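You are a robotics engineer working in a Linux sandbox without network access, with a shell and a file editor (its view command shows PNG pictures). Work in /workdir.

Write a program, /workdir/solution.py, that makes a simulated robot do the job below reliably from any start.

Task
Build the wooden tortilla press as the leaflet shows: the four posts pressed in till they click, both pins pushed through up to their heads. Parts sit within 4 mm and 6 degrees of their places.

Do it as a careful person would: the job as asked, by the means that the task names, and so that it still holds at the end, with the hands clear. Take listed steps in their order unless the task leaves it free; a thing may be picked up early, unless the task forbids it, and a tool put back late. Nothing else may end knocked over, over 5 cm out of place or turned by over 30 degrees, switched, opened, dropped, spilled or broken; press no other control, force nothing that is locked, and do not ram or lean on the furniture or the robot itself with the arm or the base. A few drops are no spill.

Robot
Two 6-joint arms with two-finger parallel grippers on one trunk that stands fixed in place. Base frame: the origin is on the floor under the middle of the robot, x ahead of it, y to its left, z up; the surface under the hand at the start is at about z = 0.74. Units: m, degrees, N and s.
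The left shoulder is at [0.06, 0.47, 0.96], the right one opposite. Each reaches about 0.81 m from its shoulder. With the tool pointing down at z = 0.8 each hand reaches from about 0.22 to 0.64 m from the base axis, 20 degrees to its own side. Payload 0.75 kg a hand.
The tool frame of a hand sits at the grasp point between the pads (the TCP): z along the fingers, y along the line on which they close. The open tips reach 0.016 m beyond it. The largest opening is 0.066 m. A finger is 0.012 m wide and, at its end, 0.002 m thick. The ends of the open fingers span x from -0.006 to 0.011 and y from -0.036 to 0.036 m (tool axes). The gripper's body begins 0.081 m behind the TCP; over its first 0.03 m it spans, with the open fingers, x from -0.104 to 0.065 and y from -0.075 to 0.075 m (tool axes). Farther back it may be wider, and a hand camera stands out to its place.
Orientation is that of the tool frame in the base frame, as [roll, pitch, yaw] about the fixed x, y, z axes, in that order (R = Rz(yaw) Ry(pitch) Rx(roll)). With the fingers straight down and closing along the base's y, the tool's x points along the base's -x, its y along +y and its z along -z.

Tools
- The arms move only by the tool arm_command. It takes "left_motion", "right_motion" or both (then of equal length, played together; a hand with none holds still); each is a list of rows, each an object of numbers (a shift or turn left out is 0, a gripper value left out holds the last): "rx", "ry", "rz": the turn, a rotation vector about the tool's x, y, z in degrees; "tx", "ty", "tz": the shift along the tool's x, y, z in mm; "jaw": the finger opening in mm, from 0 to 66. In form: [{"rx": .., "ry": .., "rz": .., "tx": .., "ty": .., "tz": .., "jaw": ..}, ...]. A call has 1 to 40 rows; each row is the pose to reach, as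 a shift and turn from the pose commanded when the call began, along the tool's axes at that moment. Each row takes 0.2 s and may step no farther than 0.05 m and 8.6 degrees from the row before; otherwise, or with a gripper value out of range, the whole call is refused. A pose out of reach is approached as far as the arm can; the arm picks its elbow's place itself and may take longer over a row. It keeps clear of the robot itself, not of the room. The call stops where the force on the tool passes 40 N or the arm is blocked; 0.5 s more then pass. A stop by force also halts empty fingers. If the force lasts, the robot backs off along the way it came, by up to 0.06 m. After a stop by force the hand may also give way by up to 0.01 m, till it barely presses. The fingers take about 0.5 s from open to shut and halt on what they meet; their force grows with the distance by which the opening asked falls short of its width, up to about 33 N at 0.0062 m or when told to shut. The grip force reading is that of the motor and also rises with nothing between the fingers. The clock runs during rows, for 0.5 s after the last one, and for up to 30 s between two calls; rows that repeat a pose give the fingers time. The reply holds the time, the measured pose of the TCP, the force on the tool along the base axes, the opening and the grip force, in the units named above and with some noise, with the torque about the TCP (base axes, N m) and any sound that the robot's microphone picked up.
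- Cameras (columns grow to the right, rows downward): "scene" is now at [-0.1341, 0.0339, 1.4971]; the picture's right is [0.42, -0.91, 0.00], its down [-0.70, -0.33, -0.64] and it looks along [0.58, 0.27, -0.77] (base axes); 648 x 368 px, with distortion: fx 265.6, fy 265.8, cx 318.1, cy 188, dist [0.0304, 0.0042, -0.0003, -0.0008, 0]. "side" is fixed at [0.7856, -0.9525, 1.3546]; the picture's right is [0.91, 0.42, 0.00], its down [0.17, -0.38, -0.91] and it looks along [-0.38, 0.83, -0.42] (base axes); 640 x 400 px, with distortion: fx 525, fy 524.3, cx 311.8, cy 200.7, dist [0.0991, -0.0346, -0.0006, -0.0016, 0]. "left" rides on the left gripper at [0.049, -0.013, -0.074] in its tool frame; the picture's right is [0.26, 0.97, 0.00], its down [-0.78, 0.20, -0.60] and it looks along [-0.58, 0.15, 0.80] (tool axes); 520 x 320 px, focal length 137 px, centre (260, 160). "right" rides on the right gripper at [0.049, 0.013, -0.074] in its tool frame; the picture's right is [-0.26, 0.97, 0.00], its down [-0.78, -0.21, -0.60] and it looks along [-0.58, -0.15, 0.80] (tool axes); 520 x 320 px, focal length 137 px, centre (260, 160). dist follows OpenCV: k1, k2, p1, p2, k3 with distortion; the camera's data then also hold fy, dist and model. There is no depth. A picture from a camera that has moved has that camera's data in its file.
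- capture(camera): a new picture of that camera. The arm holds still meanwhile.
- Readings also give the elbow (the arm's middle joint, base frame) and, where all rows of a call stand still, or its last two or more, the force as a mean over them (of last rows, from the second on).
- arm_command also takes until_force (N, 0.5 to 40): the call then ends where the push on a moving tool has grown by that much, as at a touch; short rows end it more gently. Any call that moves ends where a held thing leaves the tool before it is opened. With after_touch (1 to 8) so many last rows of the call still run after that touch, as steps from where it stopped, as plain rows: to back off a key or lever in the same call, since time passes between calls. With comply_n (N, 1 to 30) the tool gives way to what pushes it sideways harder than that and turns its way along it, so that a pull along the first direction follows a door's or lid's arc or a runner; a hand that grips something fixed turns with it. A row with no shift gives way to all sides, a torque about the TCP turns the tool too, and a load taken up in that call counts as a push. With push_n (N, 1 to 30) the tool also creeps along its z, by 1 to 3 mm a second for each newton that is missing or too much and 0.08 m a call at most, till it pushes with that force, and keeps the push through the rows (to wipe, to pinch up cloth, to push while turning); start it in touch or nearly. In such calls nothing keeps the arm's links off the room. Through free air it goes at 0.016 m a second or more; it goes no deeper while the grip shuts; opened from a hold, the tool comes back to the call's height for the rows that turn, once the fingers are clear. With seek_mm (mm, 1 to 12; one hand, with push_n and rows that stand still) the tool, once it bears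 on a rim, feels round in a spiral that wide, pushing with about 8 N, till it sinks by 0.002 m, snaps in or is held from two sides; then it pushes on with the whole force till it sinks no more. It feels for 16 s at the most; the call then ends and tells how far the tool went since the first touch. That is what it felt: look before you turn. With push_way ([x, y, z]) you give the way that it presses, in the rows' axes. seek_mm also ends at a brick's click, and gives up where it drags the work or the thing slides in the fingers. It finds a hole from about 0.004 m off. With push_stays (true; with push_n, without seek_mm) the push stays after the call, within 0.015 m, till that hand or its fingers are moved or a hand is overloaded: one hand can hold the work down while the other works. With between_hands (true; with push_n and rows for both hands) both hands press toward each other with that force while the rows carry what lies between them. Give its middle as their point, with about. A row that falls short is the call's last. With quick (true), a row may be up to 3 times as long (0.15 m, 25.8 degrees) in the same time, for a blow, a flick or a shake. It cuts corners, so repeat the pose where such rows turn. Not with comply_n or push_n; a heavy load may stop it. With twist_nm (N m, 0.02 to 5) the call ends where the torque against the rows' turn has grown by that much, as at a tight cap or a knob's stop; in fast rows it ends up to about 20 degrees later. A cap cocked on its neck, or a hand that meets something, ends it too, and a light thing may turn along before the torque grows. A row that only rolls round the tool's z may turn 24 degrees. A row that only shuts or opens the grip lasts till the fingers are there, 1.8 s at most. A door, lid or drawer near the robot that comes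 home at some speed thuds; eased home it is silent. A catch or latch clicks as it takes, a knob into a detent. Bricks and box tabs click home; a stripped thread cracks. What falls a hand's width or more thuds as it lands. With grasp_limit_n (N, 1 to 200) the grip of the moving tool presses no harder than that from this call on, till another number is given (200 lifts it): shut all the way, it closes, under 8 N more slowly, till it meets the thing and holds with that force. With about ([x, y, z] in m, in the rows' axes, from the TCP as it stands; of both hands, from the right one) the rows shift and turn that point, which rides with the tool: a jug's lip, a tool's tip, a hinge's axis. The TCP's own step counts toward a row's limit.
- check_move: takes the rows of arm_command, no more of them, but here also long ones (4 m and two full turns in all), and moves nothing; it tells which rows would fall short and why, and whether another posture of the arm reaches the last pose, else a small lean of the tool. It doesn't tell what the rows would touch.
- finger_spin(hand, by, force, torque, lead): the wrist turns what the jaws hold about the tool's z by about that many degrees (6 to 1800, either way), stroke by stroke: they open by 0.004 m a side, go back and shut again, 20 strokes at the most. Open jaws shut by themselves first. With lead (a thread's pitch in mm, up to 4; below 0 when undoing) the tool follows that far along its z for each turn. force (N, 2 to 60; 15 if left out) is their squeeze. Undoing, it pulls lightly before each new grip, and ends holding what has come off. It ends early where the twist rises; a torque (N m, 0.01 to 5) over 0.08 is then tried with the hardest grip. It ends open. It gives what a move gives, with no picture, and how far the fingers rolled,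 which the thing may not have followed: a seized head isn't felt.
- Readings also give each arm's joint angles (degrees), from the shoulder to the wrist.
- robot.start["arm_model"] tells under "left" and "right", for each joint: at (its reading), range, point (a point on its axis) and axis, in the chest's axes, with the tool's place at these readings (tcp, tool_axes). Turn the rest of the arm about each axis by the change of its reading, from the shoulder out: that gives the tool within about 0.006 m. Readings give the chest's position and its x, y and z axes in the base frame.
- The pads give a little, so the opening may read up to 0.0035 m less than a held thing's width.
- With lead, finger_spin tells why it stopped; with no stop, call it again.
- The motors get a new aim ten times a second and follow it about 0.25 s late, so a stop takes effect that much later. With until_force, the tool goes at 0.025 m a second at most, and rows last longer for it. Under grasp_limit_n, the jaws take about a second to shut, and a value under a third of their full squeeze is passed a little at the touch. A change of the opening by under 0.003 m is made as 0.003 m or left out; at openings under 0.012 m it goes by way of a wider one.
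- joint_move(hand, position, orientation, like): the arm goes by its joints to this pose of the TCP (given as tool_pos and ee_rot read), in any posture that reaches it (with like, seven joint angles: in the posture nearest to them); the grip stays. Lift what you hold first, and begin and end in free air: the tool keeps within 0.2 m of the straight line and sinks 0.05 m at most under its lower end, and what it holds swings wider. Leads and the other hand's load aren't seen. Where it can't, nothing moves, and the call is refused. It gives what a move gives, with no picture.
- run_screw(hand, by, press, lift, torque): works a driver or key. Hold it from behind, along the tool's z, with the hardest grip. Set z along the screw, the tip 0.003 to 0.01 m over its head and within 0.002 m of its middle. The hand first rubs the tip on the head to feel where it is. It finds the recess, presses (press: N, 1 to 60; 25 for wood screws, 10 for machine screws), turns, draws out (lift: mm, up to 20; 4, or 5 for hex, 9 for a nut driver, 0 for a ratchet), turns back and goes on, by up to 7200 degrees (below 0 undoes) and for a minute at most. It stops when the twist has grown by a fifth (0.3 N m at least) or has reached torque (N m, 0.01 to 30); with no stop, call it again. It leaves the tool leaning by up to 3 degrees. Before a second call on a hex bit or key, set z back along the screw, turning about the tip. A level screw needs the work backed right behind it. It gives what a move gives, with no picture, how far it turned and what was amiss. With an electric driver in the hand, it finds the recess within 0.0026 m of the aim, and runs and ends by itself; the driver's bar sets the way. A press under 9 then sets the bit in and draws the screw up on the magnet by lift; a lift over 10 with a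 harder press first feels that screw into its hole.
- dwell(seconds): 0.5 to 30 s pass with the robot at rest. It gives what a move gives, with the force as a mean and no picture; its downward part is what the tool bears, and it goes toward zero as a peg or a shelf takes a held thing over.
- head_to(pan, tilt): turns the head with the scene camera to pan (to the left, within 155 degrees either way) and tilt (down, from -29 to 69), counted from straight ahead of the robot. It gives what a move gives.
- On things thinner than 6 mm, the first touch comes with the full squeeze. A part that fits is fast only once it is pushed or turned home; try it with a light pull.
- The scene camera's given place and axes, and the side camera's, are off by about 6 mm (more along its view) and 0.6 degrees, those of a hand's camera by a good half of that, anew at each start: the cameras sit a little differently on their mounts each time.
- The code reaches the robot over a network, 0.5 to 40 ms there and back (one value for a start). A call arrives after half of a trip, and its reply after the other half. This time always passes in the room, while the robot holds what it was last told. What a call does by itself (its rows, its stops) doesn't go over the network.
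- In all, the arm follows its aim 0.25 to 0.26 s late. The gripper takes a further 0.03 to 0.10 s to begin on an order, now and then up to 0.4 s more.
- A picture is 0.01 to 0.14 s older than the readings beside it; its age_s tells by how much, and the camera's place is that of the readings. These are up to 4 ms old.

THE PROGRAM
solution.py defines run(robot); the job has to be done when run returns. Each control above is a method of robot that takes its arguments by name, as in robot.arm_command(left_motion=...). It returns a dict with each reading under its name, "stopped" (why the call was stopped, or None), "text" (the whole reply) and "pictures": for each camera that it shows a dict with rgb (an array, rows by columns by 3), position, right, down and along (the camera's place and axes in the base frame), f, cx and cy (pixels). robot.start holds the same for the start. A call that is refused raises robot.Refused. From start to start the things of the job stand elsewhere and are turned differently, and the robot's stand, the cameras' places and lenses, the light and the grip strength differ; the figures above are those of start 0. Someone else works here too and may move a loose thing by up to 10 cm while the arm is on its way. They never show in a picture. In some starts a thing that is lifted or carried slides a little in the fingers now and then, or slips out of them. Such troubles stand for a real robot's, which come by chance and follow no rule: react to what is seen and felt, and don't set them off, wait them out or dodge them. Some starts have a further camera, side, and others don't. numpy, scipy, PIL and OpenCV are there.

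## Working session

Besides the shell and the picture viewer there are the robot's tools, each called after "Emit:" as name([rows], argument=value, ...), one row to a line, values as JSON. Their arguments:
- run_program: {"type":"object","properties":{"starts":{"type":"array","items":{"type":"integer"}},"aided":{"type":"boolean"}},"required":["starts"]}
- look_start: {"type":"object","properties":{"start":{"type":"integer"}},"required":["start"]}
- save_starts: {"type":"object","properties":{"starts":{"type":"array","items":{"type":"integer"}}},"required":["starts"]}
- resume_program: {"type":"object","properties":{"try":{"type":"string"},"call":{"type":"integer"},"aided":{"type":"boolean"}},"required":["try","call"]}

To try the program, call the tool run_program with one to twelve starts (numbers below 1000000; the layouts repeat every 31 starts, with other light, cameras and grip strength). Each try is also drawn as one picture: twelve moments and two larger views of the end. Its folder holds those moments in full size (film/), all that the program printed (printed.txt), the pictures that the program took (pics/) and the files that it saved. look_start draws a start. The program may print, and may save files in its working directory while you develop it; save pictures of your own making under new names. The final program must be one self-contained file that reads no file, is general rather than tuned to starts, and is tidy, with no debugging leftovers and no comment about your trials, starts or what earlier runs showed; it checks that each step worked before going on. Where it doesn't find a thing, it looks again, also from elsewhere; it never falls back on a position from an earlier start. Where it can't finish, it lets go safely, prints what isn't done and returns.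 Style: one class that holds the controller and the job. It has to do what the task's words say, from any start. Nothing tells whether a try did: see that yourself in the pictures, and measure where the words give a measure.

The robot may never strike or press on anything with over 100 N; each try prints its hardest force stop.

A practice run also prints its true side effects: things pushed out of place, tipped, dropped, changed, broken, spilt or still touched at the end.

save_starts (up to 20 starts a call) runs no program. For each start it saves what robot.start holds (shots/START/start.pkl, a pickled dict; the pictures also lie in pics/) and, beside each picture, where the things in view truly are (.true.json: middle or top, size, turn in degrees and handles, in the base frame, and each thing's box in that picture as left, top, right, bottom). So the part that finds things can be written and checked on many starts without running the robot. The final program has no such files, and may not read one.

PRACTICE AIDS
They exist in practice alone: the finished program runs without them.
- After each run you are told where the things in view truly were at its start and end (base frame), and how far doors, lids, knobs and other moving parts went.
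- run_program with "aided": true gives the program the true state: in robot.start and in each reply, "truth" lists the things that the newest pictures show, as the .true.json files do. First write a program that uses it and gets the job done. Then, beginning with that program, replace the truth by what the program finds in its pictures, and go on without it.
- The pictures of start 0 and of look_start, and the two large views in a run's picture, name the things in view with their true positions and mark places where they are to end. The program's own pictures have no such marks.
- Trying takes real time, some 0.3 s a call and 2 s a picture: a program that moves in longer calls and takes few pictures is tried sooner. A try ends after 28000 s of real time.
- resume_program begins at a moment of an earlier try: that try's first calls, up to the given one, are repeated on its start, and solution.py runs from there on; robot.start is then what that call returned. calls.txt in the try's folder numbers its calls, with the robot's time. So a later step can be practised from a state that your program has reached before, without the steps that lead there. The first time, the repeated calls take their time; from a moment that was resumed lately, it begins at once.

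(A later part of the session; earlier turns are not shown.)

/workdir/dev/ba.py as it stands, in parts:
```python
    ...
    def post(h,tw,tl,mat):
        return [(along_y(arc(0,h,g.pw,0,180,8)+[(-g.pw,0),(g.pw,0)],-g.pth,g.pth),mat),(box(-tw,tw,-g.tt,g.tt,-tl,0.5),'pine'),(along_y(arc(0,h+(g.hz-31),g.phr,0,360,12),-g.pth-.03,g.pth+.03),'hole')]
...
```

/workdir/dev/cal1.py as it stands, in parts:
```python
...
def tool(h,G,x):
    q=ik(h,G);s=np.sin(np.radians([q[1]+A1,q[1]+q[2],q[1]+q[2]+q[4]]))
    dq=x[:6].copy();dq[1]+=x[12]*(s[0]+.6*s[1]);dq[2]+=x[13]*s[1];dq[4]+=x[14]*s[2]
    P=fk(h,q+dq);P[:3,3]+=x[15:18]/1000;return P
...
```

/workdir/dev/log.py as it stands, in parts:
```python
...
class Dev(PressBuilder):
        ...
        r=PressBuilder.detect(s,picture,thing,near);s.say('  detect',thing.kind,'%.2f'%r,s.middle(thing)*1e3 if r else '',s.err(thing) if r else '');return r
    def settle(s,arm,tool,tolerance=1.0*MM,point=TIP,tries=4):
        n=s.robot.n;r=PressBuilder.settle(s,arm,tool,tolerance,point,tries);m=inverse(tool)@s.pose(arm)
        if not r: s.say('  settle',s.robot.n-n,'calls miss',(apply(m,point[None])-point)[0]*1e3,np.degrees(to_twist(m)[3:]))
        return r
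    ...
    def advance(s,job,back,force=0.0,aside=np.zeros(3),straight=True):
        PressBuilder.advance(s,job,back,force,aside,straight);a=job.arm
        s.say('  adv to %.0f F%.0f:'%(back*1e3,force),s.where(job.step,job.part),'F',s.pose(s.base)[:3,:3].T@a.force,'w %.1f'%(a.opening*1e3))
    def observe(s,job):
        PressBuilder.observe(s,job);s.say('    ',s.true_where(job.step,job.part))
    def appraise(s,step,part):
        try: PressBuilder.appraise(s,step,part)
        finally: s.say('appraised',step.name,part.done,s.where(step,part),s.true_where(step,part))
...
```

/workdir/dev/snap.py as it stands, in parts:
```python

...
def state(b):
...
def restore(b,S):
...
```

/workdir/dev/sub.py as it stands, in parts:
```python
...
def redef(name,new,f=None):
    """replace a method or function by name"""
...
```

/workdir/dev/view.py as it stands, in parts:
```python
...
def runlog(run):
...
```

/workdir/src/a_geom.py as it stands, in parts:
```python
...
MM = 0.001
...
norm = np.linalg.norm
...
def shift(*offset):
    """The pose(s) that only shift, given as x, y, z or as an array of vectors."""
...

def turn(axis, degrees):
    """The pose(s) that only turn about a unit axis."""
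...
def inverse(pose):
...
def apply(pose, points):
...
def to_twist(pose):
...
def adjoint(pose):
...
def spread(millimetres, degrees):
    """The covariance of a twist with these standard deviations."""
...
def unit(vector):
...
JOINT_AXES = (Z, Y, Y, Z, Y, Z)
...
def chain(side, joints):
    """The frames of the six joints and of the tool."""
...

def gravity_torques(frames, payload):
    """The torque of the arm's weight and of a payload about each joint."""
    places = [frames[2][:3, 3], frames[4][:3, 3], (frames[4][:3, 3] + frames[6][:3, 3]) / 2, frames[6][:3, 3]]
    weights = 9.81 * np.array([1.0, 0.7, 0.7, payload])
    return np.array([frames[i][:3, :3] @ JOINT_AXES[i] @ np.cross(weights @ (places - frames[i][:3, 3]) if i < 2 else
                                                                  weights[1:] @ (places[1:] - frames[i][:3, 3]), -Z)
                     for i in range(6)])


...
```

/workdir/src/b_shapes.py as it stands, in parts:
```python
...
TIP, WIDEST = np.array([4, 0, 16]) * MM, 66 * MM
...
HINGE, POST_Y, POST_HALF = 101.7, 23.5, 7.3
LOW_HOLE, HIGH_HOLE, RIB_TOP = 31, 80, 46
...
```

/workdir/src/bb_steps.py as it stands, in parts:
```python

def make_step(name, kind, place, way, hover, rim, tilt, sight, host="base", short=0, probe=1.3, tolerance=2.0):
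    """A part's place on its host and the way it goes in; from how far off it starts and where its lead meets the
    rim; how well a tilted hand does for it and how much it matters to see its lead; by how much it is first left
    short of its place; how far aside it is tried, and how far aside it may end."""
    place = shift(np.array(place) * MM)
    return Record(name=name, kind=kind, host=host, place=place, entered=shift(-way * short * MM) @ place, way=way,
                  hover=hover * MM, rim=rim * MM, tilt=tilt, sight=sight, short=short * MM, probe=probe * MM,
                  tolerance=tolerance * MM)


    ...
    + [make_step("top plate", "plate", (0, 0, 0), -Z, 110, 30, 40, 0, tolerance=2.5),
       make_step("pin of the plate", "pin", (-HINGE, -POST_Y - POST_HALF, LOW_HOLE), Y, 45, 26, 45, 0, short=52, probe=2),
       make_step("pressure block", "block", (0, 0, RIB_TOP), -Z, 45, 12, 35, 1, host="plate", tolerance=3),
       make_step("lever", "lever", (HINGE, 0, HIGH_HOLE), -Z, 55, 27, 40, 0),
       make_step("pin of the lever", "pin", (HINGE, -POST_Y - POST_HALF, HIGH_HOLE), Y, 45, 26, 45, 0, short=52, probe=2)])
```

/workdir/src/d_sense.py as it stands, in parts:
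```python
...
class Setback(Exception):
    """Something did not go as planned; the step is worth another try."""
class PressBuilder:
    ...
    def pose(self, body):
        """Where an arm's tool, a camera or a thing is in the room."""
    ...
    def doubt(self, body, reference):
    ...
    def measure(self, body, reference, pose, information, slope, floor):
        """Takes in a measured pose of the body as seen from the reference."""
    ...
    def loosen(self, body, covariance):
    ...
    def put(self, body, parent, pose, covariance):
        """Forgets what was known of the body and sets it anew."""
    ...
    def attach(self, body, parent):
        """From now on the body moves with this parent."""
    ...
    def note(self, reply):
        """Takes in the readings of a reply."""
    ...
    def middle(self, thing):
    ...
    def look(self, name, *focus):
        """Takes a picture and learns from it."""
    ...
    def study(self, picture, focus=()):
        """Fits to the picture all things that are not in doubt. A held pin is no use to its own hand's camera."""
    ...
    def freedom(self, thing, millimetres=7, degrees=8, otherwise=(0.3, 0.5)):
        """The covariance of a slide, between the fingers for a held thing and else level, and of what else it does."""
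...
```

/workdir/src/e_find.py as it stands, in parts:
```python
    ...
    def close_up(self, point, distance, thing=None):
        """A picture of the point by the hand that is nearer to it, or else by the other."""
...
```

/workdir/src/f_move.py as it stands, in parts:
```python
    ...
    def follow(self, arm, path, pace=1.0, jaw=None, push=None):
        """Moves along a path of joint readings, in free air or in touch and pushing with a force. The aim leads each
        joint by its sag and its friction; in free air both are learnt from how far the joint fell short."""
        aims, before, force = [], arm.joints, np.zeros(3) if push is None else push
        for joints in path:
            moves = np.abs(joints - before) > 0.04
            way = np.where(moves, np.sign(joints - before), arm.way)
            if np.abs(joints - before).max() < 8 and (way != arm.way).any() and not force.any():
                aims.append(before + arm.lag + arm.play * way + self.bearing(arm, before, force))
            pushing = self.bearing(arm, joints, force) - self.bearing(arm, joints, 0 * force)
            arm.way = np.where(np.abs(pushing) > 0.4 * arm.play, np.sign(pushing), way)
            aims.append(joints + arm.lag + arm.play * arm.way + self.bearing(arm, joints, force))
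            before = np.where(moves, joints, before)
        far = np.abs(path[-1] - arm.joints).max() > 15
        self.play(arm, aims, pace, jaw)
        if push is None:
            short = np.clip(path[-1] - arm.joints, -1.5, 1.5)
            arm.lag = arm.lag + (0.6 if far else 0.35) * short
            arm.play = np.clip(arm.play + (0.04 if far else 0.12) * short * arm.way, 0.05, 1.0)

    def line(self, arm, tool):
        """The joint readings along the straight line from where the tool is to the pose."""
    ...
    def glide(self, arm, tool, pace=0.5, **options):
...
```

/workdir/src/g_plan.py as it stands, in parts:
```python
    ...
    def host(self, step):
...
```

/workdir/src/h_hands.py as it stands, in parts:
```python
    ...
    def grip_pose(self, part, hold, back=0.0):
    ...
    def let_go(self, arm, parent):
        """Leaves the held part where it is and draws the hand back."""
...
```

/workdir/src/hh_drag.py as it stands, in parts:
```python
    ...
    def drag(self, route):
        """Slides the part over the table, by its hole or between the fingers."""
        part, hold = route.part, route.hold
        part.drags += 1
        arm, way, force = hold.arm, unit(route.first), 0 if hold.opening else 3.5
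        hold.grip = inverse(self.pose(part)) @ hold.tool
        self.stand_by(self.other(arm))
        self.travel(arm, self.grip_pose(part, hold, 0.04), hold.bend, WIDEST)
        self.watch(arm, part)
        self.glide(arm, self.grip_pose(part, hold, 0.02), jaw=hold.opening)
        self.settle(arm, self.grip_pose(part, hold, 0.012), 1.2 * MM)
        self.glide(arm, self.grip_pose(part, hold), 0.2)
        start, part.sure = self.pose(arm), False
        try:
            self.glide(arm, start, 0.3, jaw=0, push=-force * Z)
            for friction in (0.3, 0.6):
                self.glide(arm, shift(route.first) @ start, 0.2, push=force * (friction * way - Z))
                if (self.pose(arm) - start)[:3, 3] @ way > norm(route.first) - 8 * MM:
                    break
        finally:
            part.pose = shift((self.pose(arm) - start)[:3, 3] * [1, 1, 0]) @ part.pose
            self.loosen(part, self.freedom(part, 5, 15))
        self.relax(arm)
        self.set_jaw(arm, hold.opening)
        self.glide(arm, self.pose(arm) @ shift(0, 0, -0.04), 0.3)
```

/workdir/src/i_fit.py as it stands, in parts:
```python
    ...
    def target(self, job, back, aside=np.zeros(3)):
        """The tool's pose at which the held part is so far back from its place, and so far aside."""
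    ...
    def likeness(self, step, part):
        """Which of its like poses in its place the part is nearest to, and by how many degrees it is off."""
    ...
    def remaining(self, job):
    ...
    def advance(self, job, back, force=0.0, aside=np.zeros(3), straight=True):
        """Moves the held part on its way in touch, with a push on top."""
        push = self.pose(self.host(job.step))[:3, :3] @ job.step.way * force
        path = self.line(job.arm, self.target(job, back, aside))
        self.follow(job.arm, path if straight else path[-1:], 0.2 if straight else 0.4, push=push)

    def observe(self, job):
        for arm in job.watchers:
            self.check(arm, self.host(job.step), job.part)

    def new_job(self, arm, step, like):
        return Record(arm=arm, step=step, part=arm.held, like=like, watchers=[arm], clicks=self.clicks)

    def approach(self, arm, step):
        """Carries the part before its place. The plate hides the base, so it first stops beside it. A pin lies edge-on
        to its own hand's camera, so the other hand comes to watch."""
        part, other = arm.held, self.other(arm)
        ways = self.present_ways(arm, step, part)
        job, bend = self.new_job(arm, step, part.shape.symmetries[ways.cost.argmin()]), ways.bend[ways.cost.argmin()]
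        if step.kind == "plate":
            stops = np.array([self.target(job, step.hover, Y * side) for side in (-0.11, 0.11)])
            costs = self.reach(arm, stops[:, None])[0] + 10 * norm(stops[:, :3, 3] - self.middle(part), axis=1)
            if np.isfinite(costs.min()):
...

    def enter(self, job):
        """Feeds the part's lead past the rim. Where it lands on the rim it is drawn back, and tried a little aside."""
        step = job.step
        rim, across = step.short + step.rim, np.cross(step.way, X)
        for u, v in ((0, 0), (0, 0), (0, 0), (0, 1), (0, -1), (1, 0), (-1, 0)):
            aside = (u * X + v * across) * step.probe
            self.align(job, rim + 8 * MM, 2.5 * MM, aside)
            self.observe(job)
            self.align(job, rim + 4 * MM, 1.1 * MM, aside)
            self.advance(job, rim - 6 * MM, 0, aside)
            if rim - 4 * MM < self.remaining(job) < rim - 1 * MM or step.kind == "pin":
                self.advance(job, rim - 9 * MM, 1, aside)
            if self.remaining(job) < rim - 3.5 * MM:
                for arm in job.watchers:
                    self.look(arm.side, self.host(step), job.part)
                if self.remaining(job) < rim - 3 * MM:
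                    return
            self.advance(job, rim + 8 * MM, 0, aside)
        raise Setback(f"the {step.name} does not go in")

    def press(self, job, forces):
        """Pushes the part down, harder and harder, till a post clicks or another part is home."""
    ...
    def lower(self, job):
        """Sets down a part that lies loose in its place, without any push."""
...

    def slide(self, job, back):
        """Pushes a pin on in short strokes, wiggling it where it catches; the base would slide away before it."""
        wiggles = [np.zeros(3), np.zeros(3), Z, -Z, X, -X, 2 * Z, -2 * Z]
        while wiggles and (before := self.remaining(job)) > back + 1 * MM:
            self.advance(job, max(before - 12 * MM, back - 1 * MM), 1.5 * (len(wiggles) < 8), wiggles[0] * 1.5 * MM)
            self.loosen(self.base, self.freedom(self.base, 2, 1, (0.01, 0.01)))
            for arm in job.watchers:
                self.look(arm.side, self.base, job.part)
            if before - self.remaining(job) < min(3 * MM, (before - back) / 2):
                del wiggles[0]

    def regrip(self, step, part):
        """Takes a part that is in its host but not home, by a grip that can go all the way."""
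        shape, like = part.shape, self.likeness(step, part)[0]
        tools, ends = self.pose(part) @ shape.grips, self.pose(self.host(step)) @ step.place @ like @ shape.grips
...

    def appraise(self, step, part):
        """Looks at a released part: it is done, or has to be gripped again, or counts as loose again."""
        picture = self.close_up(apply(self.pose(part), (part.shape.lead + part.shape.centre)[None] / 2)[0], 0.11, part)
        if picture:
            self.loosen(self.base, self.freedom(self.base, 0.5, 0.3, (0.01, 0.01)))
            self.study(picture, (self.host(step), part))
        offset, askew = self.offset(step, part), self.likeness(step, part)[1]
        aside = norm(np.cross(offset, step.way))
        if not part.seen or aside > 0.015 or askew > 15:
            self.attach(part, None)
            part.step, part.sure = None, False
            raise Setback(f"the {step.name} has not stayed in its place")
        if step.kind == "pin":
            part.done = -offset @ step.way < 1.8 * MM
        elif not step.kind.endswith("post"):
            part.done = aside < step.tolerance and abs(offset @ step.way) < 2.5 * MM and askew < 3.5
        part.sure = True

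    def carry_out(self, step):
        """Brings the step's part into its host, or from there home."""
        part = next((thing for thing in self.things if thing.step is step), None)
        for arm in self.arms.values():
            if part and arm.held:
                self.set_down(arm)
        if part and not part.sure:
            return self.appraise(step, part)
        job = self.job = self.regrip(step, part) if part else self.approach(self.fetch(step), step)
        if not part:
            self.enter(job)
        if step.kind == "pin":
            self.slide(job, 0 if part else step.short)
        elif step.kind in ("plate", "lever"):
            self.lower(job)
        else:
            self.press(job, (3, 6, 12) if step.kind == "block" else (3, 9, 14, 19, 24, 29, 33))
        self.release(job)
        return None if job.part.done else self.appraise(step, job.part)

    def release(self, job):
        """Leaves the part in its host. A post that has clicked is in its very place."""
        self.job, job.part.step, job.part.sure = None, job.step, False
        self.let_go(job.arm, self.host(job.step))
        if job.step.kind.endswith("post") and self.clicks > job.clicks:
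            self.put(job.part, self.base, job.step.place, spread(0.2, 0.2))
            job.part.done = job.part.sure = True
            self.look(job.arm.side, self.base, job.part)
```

```bash
cd /workdir && grep -h -A14 '^ *[0-9]* *[0-9]* drag' runs/017_start{7,8,28}/log.txt | grep 'drag\|detect\|SETB' | cut -c1-150; cat > dev/calls.py <<'EOF'
from dev.view import *
run,side,a,b=sys.argv[1:5]
for n,name,kw,r in runlog(run)['calls']:
    if int(a)<=n<=int(b) and name!='capture': print(n,name[:5],len(kw.get(side+'_motion',[])),'%.0f'%r['time'],np.array(r[side+'_tool_pos'])*1e3,np.array(r[side+'_ee_rot']),'F',np.array(r[side+'_wrist_force']),'w %.1f'%(r[side+'_gripper_width']*1e3),r[side+'_grip_force'])
EOF
./py dev/calls.py 017_start1 left 96 107; F=3 W=140,110 N=3 ./py dev/view.py 017_start1:97 017_start1:108:short_post 017_start1:110:short_post
```

```text
486   664 drag pin left clutch from [468.8 167.5 770.4] by [-12.2 -15.9   0. ] whole [-12.2 -15.9   0. ] cost 6.5
489   677 SETBACK pin not where expected @ carry_out > fetch > pick_up > drag > drag > watch > doubt_about
496   684   detect pin 0.71 [476.8  72.8 748.8] [7mm 177d]
498   687   detect pin 0.90 [475.2  73.5 749.1] [6mm 177d]
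 83   135 drag short post left hook from [541.1 108.8 745.9] by [-77.3 -20.7   0. ] whole [-147.3 -141.9    0. ] cost 10.6
 94   155   dragged to [467.7  90.7 746.1]
 96   157   detect short post 0.87 [469.1  88.4 746.5] [5mm 1d]
96 arm_c 18 159 [330.8 143.3 799.4] [177.8 -38.1 162.7] F [ 0.5 -0.5  0.6] w 65.6 0.0
98 arm_c 3 160 [319.7 147.7 783.8] [178.  -38.3 163. ] F [ 5.1 -3.7 -1.6] w 0.0 22.9
99 arm_c 1 161 [315.1 148.7 777.1] [178.1 -38.2 162.9] F [ 5.9 -4.6 -2.6] w 0.0 23.0
100 arm_c 1 162 [312.9 149.  775.9] [178.1 -38.3 162.9] F [ 3.9 -3.2 -1.8] w 0.0 23.2
101 arm_c 4 163 [309.4 149.3 770.2] [178.5 -38.3 162.6] F [ 6.3 -3.4  9.9] w 0.0 22.8
102 arm_c 1 164 [309.4 149.3 770. ] [178.6 -38.1 162.4] F [ 3.5 -2.6 12.9] w 0.0 24.0
103 arm_c 15 168 [267.2  55.6 763.4] [178.3 -37.5 162.1] F [-5.   5.8  1.1] w 0.0 23.5
104 arm_c 1 168 [267.5  54.9 763.3] [178.4 -37.3 162. ] F [ 1.4 -1.  -0.7] w 0.0 23.9
105 arm_c 1 169 [267.5  54.8 763.1] [178.4 -37.3 162. ] F [ 1.8 -3.1 -0.2] w 0.0 23.1
106 arm_c 6 171 [288.5  47.8 792.4] [178.5 -37.3 162. ] F [-4.6  6.8  0.5] w 0.0 23.4
107 arm_c 4 172 [294.5  45.8 821.6] [175.1 -20.4 163.1] F [ 4.6 -7.3 -1.5] w 65.6 0.0
```

View /workdir/tmp/m.png

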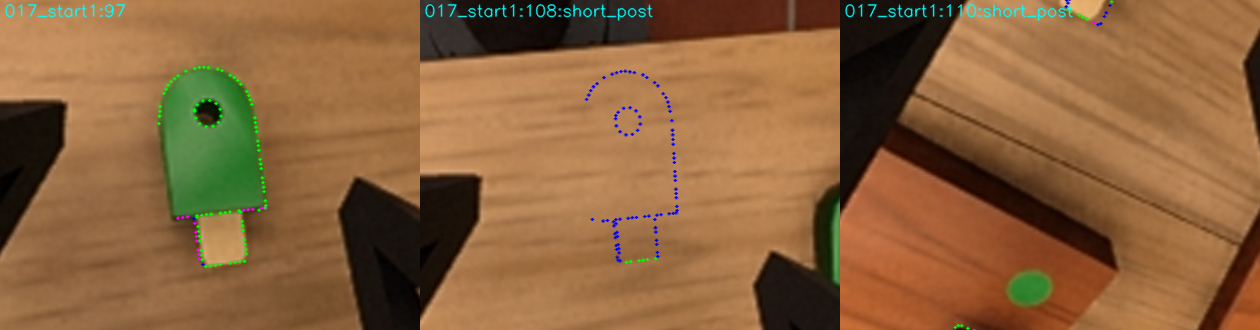

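```bash
cd /workdir && cat > tmp/h.py <<'EOF'
from dev.view import *
for run,n,m in (('017_start1',97,104),('017_start8',85,93)):
    b,p,foc=at(run,n);b.study(p,foc);post=foc[0];arm=p['camera'].parent;P=b.pose(post);hole=apply(P,np.array([[0,0,post.shape.hole]]))[0]+[0,0,.0073]
    print(run,'hole',hole*1e3,'sd rel',np.sqrt(np.diag(b.doubt(post,arm)))[:3]*1e3, 'table est',b.middle(b.base)[2]*1e3-751)
    for k,name,kw,r in runlog(run)['calls']:
        if n<k<m and name!='capture':
            b.note(r);T=b.pose(arm);c=apply(T,np.array([TIP+5*MM*X,TIP-5*MM*X]));c=c[c[:,2].argmin()]
            print(k,(c-hole)*1e3,'F',arm.force,'x',T[:3,0].round(2),'z',T[:3,2].round(2))
EOF
./py tmp/h.py
```

```text
017_start1 hole [299.9 146.9 758.4] sd rel [0.3 0.5 0.3] table est 3.8457090515905747
98 [13.  -3.5 15.2] F [ 5.1 -3.7 -1.6] x [-0.7  0.3  0.6] z [-0.6  0.2 -0.8]
99 [ 8.4 -2.5  8.5] F [ 5.9 -4.6 -2.6] x [-0.7  0.3  0.6] z [-0.6  0.2 -0.8]
100 [ 6.2 -2.2  7.3] F [ 3.9 -3.2 -1.8] x [-0.7  0.3  0.6] z [-0.6  0.2 -0.8]
101 [ 2.7 -2.   1.6] F [ 6.3 -3.4  9.9] x [-0.7  0.3  0.6] z [-0.6  0.2 -0.8]
102 [ 2.8 -2.   1.4] F [ 3.5 -2.6 12.9] x [-0.7  0.3  0.6] z [-0.6  0.2 -0.8]
103 [-38.8 -96.3  -5.2] F [-5.   5.8  1.1] x [-0.8  0.3  0.6] z [-0.6  0.2 -0.8]
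017_start8 hole [540.7 124.8 753.5] sd rel [0.4 0.4 0.3] table est -0.6514046516593908
86 [-11.8  -5.5  13.8] F [-5.2  4.7  0.9] x [-0.7 -0.3 -0.6] z [ 0.6  0.2 -0.8]
87 [-6.6 -2.7  8.6] F [-3.3  3.9  1.7] x [-0.7 -0.3 -0.6] z [ 0.6  0.2 -0.8]
88 [ 0.3 -0.3 -2.5] F [-5.3  4.9  1.7] x [-0.7 -0.3 -0.6] z [ 0.6  0.2 -0.8]
89 [ 0.3 -0.4 -2.8] F [-1.4  2.8  9.9] x [-0.7 -0.3 -0.6] z [ 0.6  0.2 -0.8]
90 [-69.1 -16.8  -2.7] F [ 7.2 -1.7  7.7] x [-0.7 -0.3 -0.6] z [ 0.6  0.2 -0.8]
91 [-73.4 -18.8  -2.7] F [ 7.8 -1.4  8.9] x [-0.7 -0.3 -0.6] z [ 0.6  0.2 -0.8]
92 [-73.3 -20.1  -2.6] F [-2.2  3.2  0.5] x [-0.7 -0.3 -0.6] z [ 0.6  0.2 -0.8]
```

```bash
cd /workdir && ./py dev/calls.py 017_start1 left 279 296 | cut -c1-120; cat > tmp/h.py <<'EOF'
from dev.view import *
np.set_printoptions(precision=2)
L=runlog('017_start1')
for n in (279,284,291,298):
    b=top('017_start1',n);a=b.arms['left'];print(n,'j',a.joints,'lag',a.lag,'play',a.play,'way',a.way)
for n,name,kw,r in L['calls']:
    if 284<n<290 and name!='capture': print(n,r['left_joint angles'],[[round(v,1) for v in x.values()] for x in kw['left_motion']])
EOF
./py tmp/h.py; grep -h -c settle runs/017_*/log.txt; grep -h settle runs/017_*/log.txt | sed 's/.*miss \[//; s/\].*//' | awk '{d=sqrt($1*$1+$2*$2+$3*$3); printf "%.1f ", d}'
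```

```text
280 arm_c 3 442 [503.3 -14.5 846. ] [179.7 -26.   -3.4] F [-6.6  8.9 -0.7] w 28.7 33.3
281 arm_c 2 442 [503.7 -15.1 847.2] [179.9 -25.8  -3.4] F [-2.4  3.9  0. ] w 28.7 32.9
282 arm_c 2 443 [504. -15. 842.] [-179.9  -25.9   -3.9] F [ 6.8 -9.1 -1.7] w 28.7 32.7
283 arm_c 2 444 [503.9 -14.  849.8] [-180.   -26.1   -3.3] F [-1.9  3.7 -1.7] w 28.7 33.6
285 arm_c 3 446 [504.2 -15.4 843.8] [179.9 -26.3  -3.6] F [ 1.4 -1.8  1.2] w 28.7 32.5
286 arm_c 2 447 [503.3 -14.6 844.4] [-179.8  -25.9   -3.3] F [-2.9  2.9 -1.5] w 28.7 33.0
287 arm_c 2 448 [502.4 -15.5 839.8] [179.9 -25.9  -3.7] F [  6.7 -10.3  -2.1] w 28.7 33.0
288 arm_c 2 448 [505.7 -18.4 852.1] [178.9 -26.9  -2.9] F [ 6.1 -9.  -1.1] w 28.7 32.9
289 arm_c 6 450 [506.3 -17.1 841.4] [179.2 -27.2  -3.1] F [ 0.  -1.   8.5] w 28.7 33.2
290 arm_c 7 452 [503.7 -15.  849.5] [179.5 -26.2  -3.3] F [-1.5 -0.4 -2.8] w 28.7 33.0
292 arm_c 3 454 [503.7 -13.8 841.5] [179.9 -26.5  -3.5] F [ 3.4 -4.1  4.9] w 28.7 33.1
293 arm_c 1 454 [503.4 -14.3 844. ] [-180.   -26.4   -3.2] F [-5.7  7.1  1. ] w 28.7 32.9
294 arm_c 3 456 [503.3 -15.9 845.2] [179.5 -26.6  -3.5] F [ 3.4 -4.3 -2.1] w 28.7 32.9
295 arm_c 3 457 [503.6 -15.4 845.7] [179.7 -26.7  -3.5] F [-2.3  4.7  0. ] w 28.7 32.7
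296 arm_c 3 458 [503.9 -15.6 839.1] [179.8 -26.8  -3.5] F [-0.1 -0.3  4. ] w 28.7 32.9
279 j [-54.36  61.04  31.54  23.    69.86 125.1 ] lag [ 0.03 -0.7  -1.01 -0.17  0.02  0.12] play [0.28 0.63 0.38 0.1  0.12 0.19] way [ 1.  1.  1.  1. -1. -1.]
284 j [-53.37  64.86  25.97  20.68  72.82 126.63] lag [-0.03 -1.1  -1.03 -0.04 -0.04 -0.04] play [0.29 0.67 0.43 0.13 0.05 0.23] way [-1. -1.  1.  1.  1. -1.]
291 j [-53.35  64.26  27.24  20.52  71.73 126.46] lag [ 0.02 -1.61 -0.21 -0.04 -0.38 -0.16] play [0.29 0.79 0.35 0.09 0.05 0.27] way [ 1. -1. -1. -1.  1.  1.]
298 j [-53.5   65.16  28.91  21.13  69.7  125.27] lag [ 0.01 -1.2  -1.33 -0.11  0.37 -0.01] play [0.29 0.82 0.37 0.06 0.11 0.27] way [ 1.  1.  1. -1.  1. -1.]
285 [53.4, 65.3, 0.0, 26.3, -20.8, 71.8, -126.5] [[-2.7, -0.9, 4.2, 0.3, -0.3, 0.1], [-8.1, -2.7, 12.4, 1.0, -0.9, 0.4], [-10.5, -1.5, 16.7, 0.8, -0.8, 0.5]]
286 [53.4, 65.5, 0.0, 25.7, -20.7, 72.7, -126.5] [[4.0, 1.3, -6.5, -0.5, 0.4, -0.2], [7.4, 2.2, -13.2, -1.0, 0.6, -0.6]]
287 [53.5, 65.2, 0.0, 27.1, -20.6, 71.4, -126.4] [[-0.4, -0.3, 0.2, 0.2, -0.1, -0.0], [0.4, 0.2, -0.3, -0.2, 0.1, 0.0]]
288 [53.4, 65.2, 0.0, 25.2, -20.8, 72.1, -126.4] [[6.5, -2.0, -0.6, -0.3, 0.6, -0.5], [11.2, -2.5, -5.1, -0.4, 1.0, -0.9]]
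289 [53.5, 64.9, 0.0, 27.8, -21.5, 69.8, -125.5] [[-1.3, -0.2, 1.9, 0.1, -0.1, 0.0], [-5.4, -1.6, 7.9, 0.4, -0.4, 0.2], [-9.6, -2.7, 13.9, 0.8, -0.8, 0.4], [-13.8, -3.8, 19.9, 1.3, -1.2, 0.7], [-17.8, -5.4, 25.9, 1.6, -1.5, 0.8], [-19.8, -6.3, 28.8, 1.7, -1.7, 0.9]]
19
11
16
12
2.7 1.1 1.7 0.7 1.1 1.4 2.5 2.0 3.1 2.0 8.3 0.4 1.5 2.7 2.0 3.6 0.7 0.7 1.6 2.3 1.0 1.0 3.0 2.5 2.3 1.9 1.7 1.3 1.9 0.9 1.7 7.9 1.6 4.8 1.0 2.3 3.8 1.1 9.3 3.3 613.3 8.1 1.7 2.7 2.1 1.8 1.3 1.0 0.8 2.1 0.5 3.3 2.9 0.8 1.3 0.9 1.3 0.8 
```

```bash
cd /workdir && cat > tmp/ed.py <<'EOF'
from dev.sub import *
sub('''            short = np.clip(path[-1] - arm.joints, -1.5, 1.5)
''','''            short = np.clip(telling(arm.side, arm.joints) @ (path[-1] - arm.joints), -1.5, 1.5)
''')
sub('''def gravity_torques(''','''def telling(side, joints):
    """A matrix that keeps the part of a change of the joints which shows at the tool."""
    frames = chain(side, joints)
    axes = np.array([joint[:3, :3] @ axis for joint, axis in zip(frames, JOINT_AXES)])
    moves = np.c_[np.radians(np.cross(axes, frames[6][:3, 3] - np.array(frames)[:6, :3, 3])) / MM, 3 * axes]
    return np.linalg.solve(moves @ moves.T + 1.5 * np.eye(6), moves @ moves.T)


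def gravity_torques(''')
redef('settle','''
    def settle(self, arm, tool, tolerance=1.0 * MM, point=TIP, tries=4, way=np.zeros(3)):
        """Brings the tool to the pose till the given point of it is within the tolerance, or thrice that along a way."""
        for _ in range(tries):
            miss = apply(self.pose(arm) - tool, point[None])[0]
            askew = norm(to_twist(inverse(tool) @ self.pose(arm))[3:])
            if norm(miss - way * (miss @ way) * 2 / 3) < tolerance and askew < tolerance / 0.07:
                return
            self.glide(arm, tool)
''')
redef('align','''
    def heading(self, job):
        return self.pose(self.host(job.step))[:3, :3] @ job.step.way

    def align(self, job, back, tolerance, aside=np.zeros(3)):
        lead = apply(job.part.pose, job.part.shape.lead[None])[0]
        self.settle(job.arm, self.target(job, back, aside), tolerance, lead, 5, self.heading(job))
''')
sub('''        push = self.pose(self.host(job.step))[:3, :3] @ job.step.way * force
        path = self.line(job.arm, self.target(job, back, aside))
        self.follow(job.arm, path if straight else path[-1:], 0.2 if straight else 0.4, push=push)
''','''        path = self.line(job.arm, self.target(job, back, aside))
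        self.follow(job.arm, path if straight else path[-1:], 0.2 if straight else 0.4, push=force * self.heading(job))
        if job.step.kind == "pin":
            self.loosen(self.base, self.freedom(self.base, 1.5, 0.7, (0.01, 0.01)))

    def glance(self, job):
        for arm in job.watchers:
            self.look(arm.side, self.host(job.step), job.part)

    def seat(self, job):
        """Takes in that the part is in its hole, both at its lead and at the rim."""
        step, part, back = job.step, job.part, self.remaining(job)
        pose = shift(-back * step.way) @ step.place @ job.like
        axis = step.way @ pose[:3, :3]
        levers = np.vstack([np.cross(np.eye(3), axis) @ adjoint(shift(axis * depth - part.shape.lead))[:3]
                            for depth in (0, step.short + step.rim - back)])
        self.loosen(part, self.freedom(part, 0.5, 0.5))
        self.measure(part, self.host(step), pose, levers.T @ levers / (0.8 * MM) ** 2, np.zeros(6), np.zeros((6, 6)))
''')
redef('enter','''
    def enter(self, job):
        """Feeds the part's lead past the rim. Where it lands on the rim it is drawn back, and tried a little aside."""
        step = job.step
        rim, across = step.short + step.rim, step.probe * np.cross(step.way, X)
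        for aside in [0 * across] * 2 + [turn(step.way, angle)[:3, :3] @ across for angle in (0, 180, 60, 240, 120, 300)]:
            self.align(job, rim + 8 * MM, 2.5 * MM, aside)
            self.observe(job)
            self.align(job, rim + 4 * MM, 1.1 * MM, aside)
            self.advance(job, rim - 6 * MM, 0, aside)
            if rim - 6 * MM < self.remaining(job) < rim - 1.7 * MM and step.slot:
                self.advance(job, rim - 9 * MM, 1, aside)
            if self.remaining(job) < rim - 3.5 * MM:
                self.glance(job)
                if self.remaining(job) < rim - 3 * MM:
                    return
            self.advance(job, rim + 8 * MM, 0, aside)
        raise Setback(f"the {step.name} does not go in")
''')
redef('slide','''
    def slide(self, job, back):
        """Pushes a pin on in short strokes, wiggling it where it catches; the base would slide away before it."""
        wiggles = [np.zeros(3), np.zeros(3), Z, -Z, X, -X, 2 * Z, -2 * Z]
        while (left := self.remaining(job) - back) > 1.3 * MM and len(wiggles) > 6 * (left < 4 * MM):
            self.seat(job)
            self.advance(job, back + max(left - 12 * MM, -1.5 * MM), 1.5 * (len(wiggles) < 8), wiggles[0] * 1.5 * MM)
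            self.glance(job)
            if self.remaining(job) - back > max(left - 3 * MM, left / 2):
                del wiggles[0]
        if self.remaining(job) > UNDER_LUG:
            for thing in self.things:
                thing.done &= thing.kind != job.step.joins
''')
sub('''        if not part:
            self.enter(job)
''','''        if not part:
            self.enter(job)
            if step.slot:
                self.seat(job)
''')
sub('''        elif step.kind in ("plate", "lever"):
            self.lower(job)
        else:
            self.press(job, (3, 6, 12) if step.kind == "block" else (3, 9, 14, 19, 24, 29, 33))
        self.release(job)
        return None if job.part.done else self.appraise(step, job.part)
''','''        elif step.slot:
            self.press(job, (3, 6, 12) if step.kind == "block" else (3, 9, 14, 19, 24, 29, 33))
        else:
            self.lower(job)
        self.release(job)
        if not job.part.done:
            self.appraise(step, job.part)
''')
sub('''            return self.appraise(step, part)
''','''            self.appraise(step, part)
            return
''')
redef('release','''
    def release(self, job):
        """Leaves the part in its host. A post that has clicked is in its very place; a pin droops in its hole."""
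        step, part, back = job.step, job.part, self.remaining(job)
        self.job, part.step, part.sure = None, step, False
        self.let_go(job.arm, self.host(step))
        if step.kind.endswith("post") and self.clicks > job.clicks:
            self.put(part, self.base, step.place, spread(0.2, 0.2))
            part.done = part.sure = True
            self.look(job.arm.side, self.base, part)
        elif step.kind == "pin":
            droop = 0.11 / max(step.short + step.rim - back, 0.02)
            pivot = shift(0, back + POST_HALF * MM, 0)
            self.put(part, self.base, step.place @ shift(0, POST_HALF * MM, 0) @ turn(X, droop) @ inverse(pivot),
                     adjoint(pivot) @ spread((0.4, 1.5, 0.4), (droop / 3, 0.1, droop / 3)) @ adjoint(pivot).T)
''')
redef('appraise','''
    def appraise(self, step, part):
        """Looks at a released part: it is done, or has to be gripped again, or counts as loose again."""
        part.seen, point = False, apply(self.pose(part), (part.shape.lead + part.shape.centre)[None] / 2)[0]
        for _ in range(3):
            picture = self.close_up(self.middle(part) if step.kind == "pin" else point, 0.11, part)
            if picture:
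                self.loosen(self.base, self.freedom(self.base, 0.5, 0.3, (0.01, 0.01)))
                self.study(picture, (self.host(step), part))
            if part.seen or not picture:
                break
            self.viewpoints.append(self.pose(picture["camera"].parent))
        self.viewpoints.clear()
        offset, askew = self.offset(step, part), self.likeness(step, part)[1]
        aside = norm(np.cross(offset, step.way))
        if not part.seen or aside > 0.015 or askew > 15:
            self.attach(part, None)
            part.step, part.sure = None, False
            raise Setback(f"the {step.name} has not stayed in its place")
        if step.kind == "pin":
            part.done = -offset @ step.way < 1.8 * MM
        elif not step.kind.endswith("post"):
            part.done = aside < step.tolerance and -offset @ step.way < 2.5 * MM and askew < 3.5
        part.sure = True
''')
sub('''host="base", short=0, probe=1.3, tolerance=2.0):
    """A part's place on its host and the way it goes in; from how far off it starts and where its lead meets the
    rim; how well a tilted hand does for it and how much it matters to see its lead; by how much it is first left
    short of its place; how far aside it is tried, and how far aside it may end."""
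''','''host="base", short=0, probe=1.3, tolerance=2.0,
              joins=None):
    """A part's place on its host and the way it goes in; from how far off it starts and where its lead meets the
    rim; how well a tilted hand does for it and how much it matters to see its lead; by how much it is first left
    short of its place; how far aside it is tried, and how far aside it may end; what it joins to the posts."""
''')
sub('''                  tolerance=tolerance * MM)
''','''                  tolerance=tolerance * MM, joins=joins, slot=kind not in ("plate", "lever"))


def pin_step(joins, x, z):
    return make_step(f"pin of the {joins}", "pin", (x, -POST_Y - POST_HALF, z), Y, 45, 26, 45, 0, short=52, probe=2.8,
                     joins=joins)
''')
sub('make_step("pin of the plate", "pin", (-HINGE, -POST_Y - POST_HALF, LOW_HOLE), Y, 45, 26, 45, 0, short=52, probe=2)','pin_step("plate", -HINGE, LOW_HOLE)')
sub('make_step("pin of the lever", "pin", (HINGE, -POST_Y - POST_HALF, HIGH_HOLE), Y, 45, 26, 45, 0, short=52, probe=2)])','pin_step("lever", HINGE, HIGH_HOLE)])\nUNDER_LUG = 58 * MM  # a pin that has farther than this to go has not got into the plate\'s lug or the lever')
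sub('''        self.glide(arm, self.grip_pose(part, hold, 0.02), jaw=hold.opening)
        self.settle(arm, self.grip_pose(part, hold, 0.012), 1.2 * MM)
''','''        back = -1.5 * hold.tool[:3, 2] if hold.opening else Z
        self.glide(arm, shift(0.014 * back) @ self.grip_pose(part, hold), jaw=hold.opening)
        self.settle(arm, shift(0.008 * back) @ self.grip_pose(part, hold), 1.1 * MM, way=unit(back))
''')
sub('''    def settle(s,arm,tool,tolerance=1.0*MM,point=TIP,tries=4):
        n=s.robot.n;r=PressBuilder.settle(s,arm,tool,tolerance,point,tries);m=inverse(tool)@s.pose(arm)
        if not r:''','''    def settle(s,arm,tool,tolerance=1.0*MM,point=TIP,tries=4,way=np.zeros(3)):
        n=s.robot.n;r=PressBuilder.settle(s,arm,tool,tolerance,point,tries,way);m=inverse(tool)@s.pose(arm)
        if s.robot.n-n>=tries and norm(apply(m,point[None])-point)>2*tolerance:''','dev/log.py')
EOF
./py tmp/ed.py && ./mkdev && ./py dev/lint.py | grep -v 'unused local'; cat dev/dragstat.py | head -5; grep -c . runs/017_start7/log.txt; awk '/ATTEMPT top plate/{exit} 1' runs/017_start7/log.txt | grep 'SETB\|ATTEMPT\|detect.* 0\.[0-5]' | head; for s in 8 28; do awk '/ATTEMPT pin of the plate/{exit} 1' runs/017_start$s/log.txt | grep 'SETB\|detect.* 0\.[0-5]'; done
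```

```text
unused global GIVE
unused global OFFSETS
unused global init_truth
self attrs undefined set()
methods unused {'__getattr__'}
fields unused set()
import sys
from dev.load import *
for s in map(int,sys.argv[1:]):
    b,st,tr=shot(s);o=f'{s:2d}';t0=time.time()
    for step in STEPS:
585
  0     0 ATTEMPT green post 1
 87   138 ATTEMPT green post 2
128   190 ATTEMPT red post 1
168   250 ATTEMPT red post 2
  4     4   detect block 0.56 [ 395.9 -152.2  754.6] [11mm 49d]
 29    65   detect block 0.46 [ 391.1 -154.2  756.5] [6mm 0d]
168   259 SETBACK the tall post has slipped @ carry_out > fetch > hand_over > travel > travel_to > follow > play > command > order
  4     5   detect leaflet 1.00 [697.1   0.4 877. ] [999mm 999d]
```

```bash
cd /workdir && ./py -c "
from dev.sub import *
sub(' < rim - 1.7 * MM and step.slot:',' < rim - 1.7 * MM:')" && ./mkdev && ./py -c "import solution"
```

```text
(no output)
```

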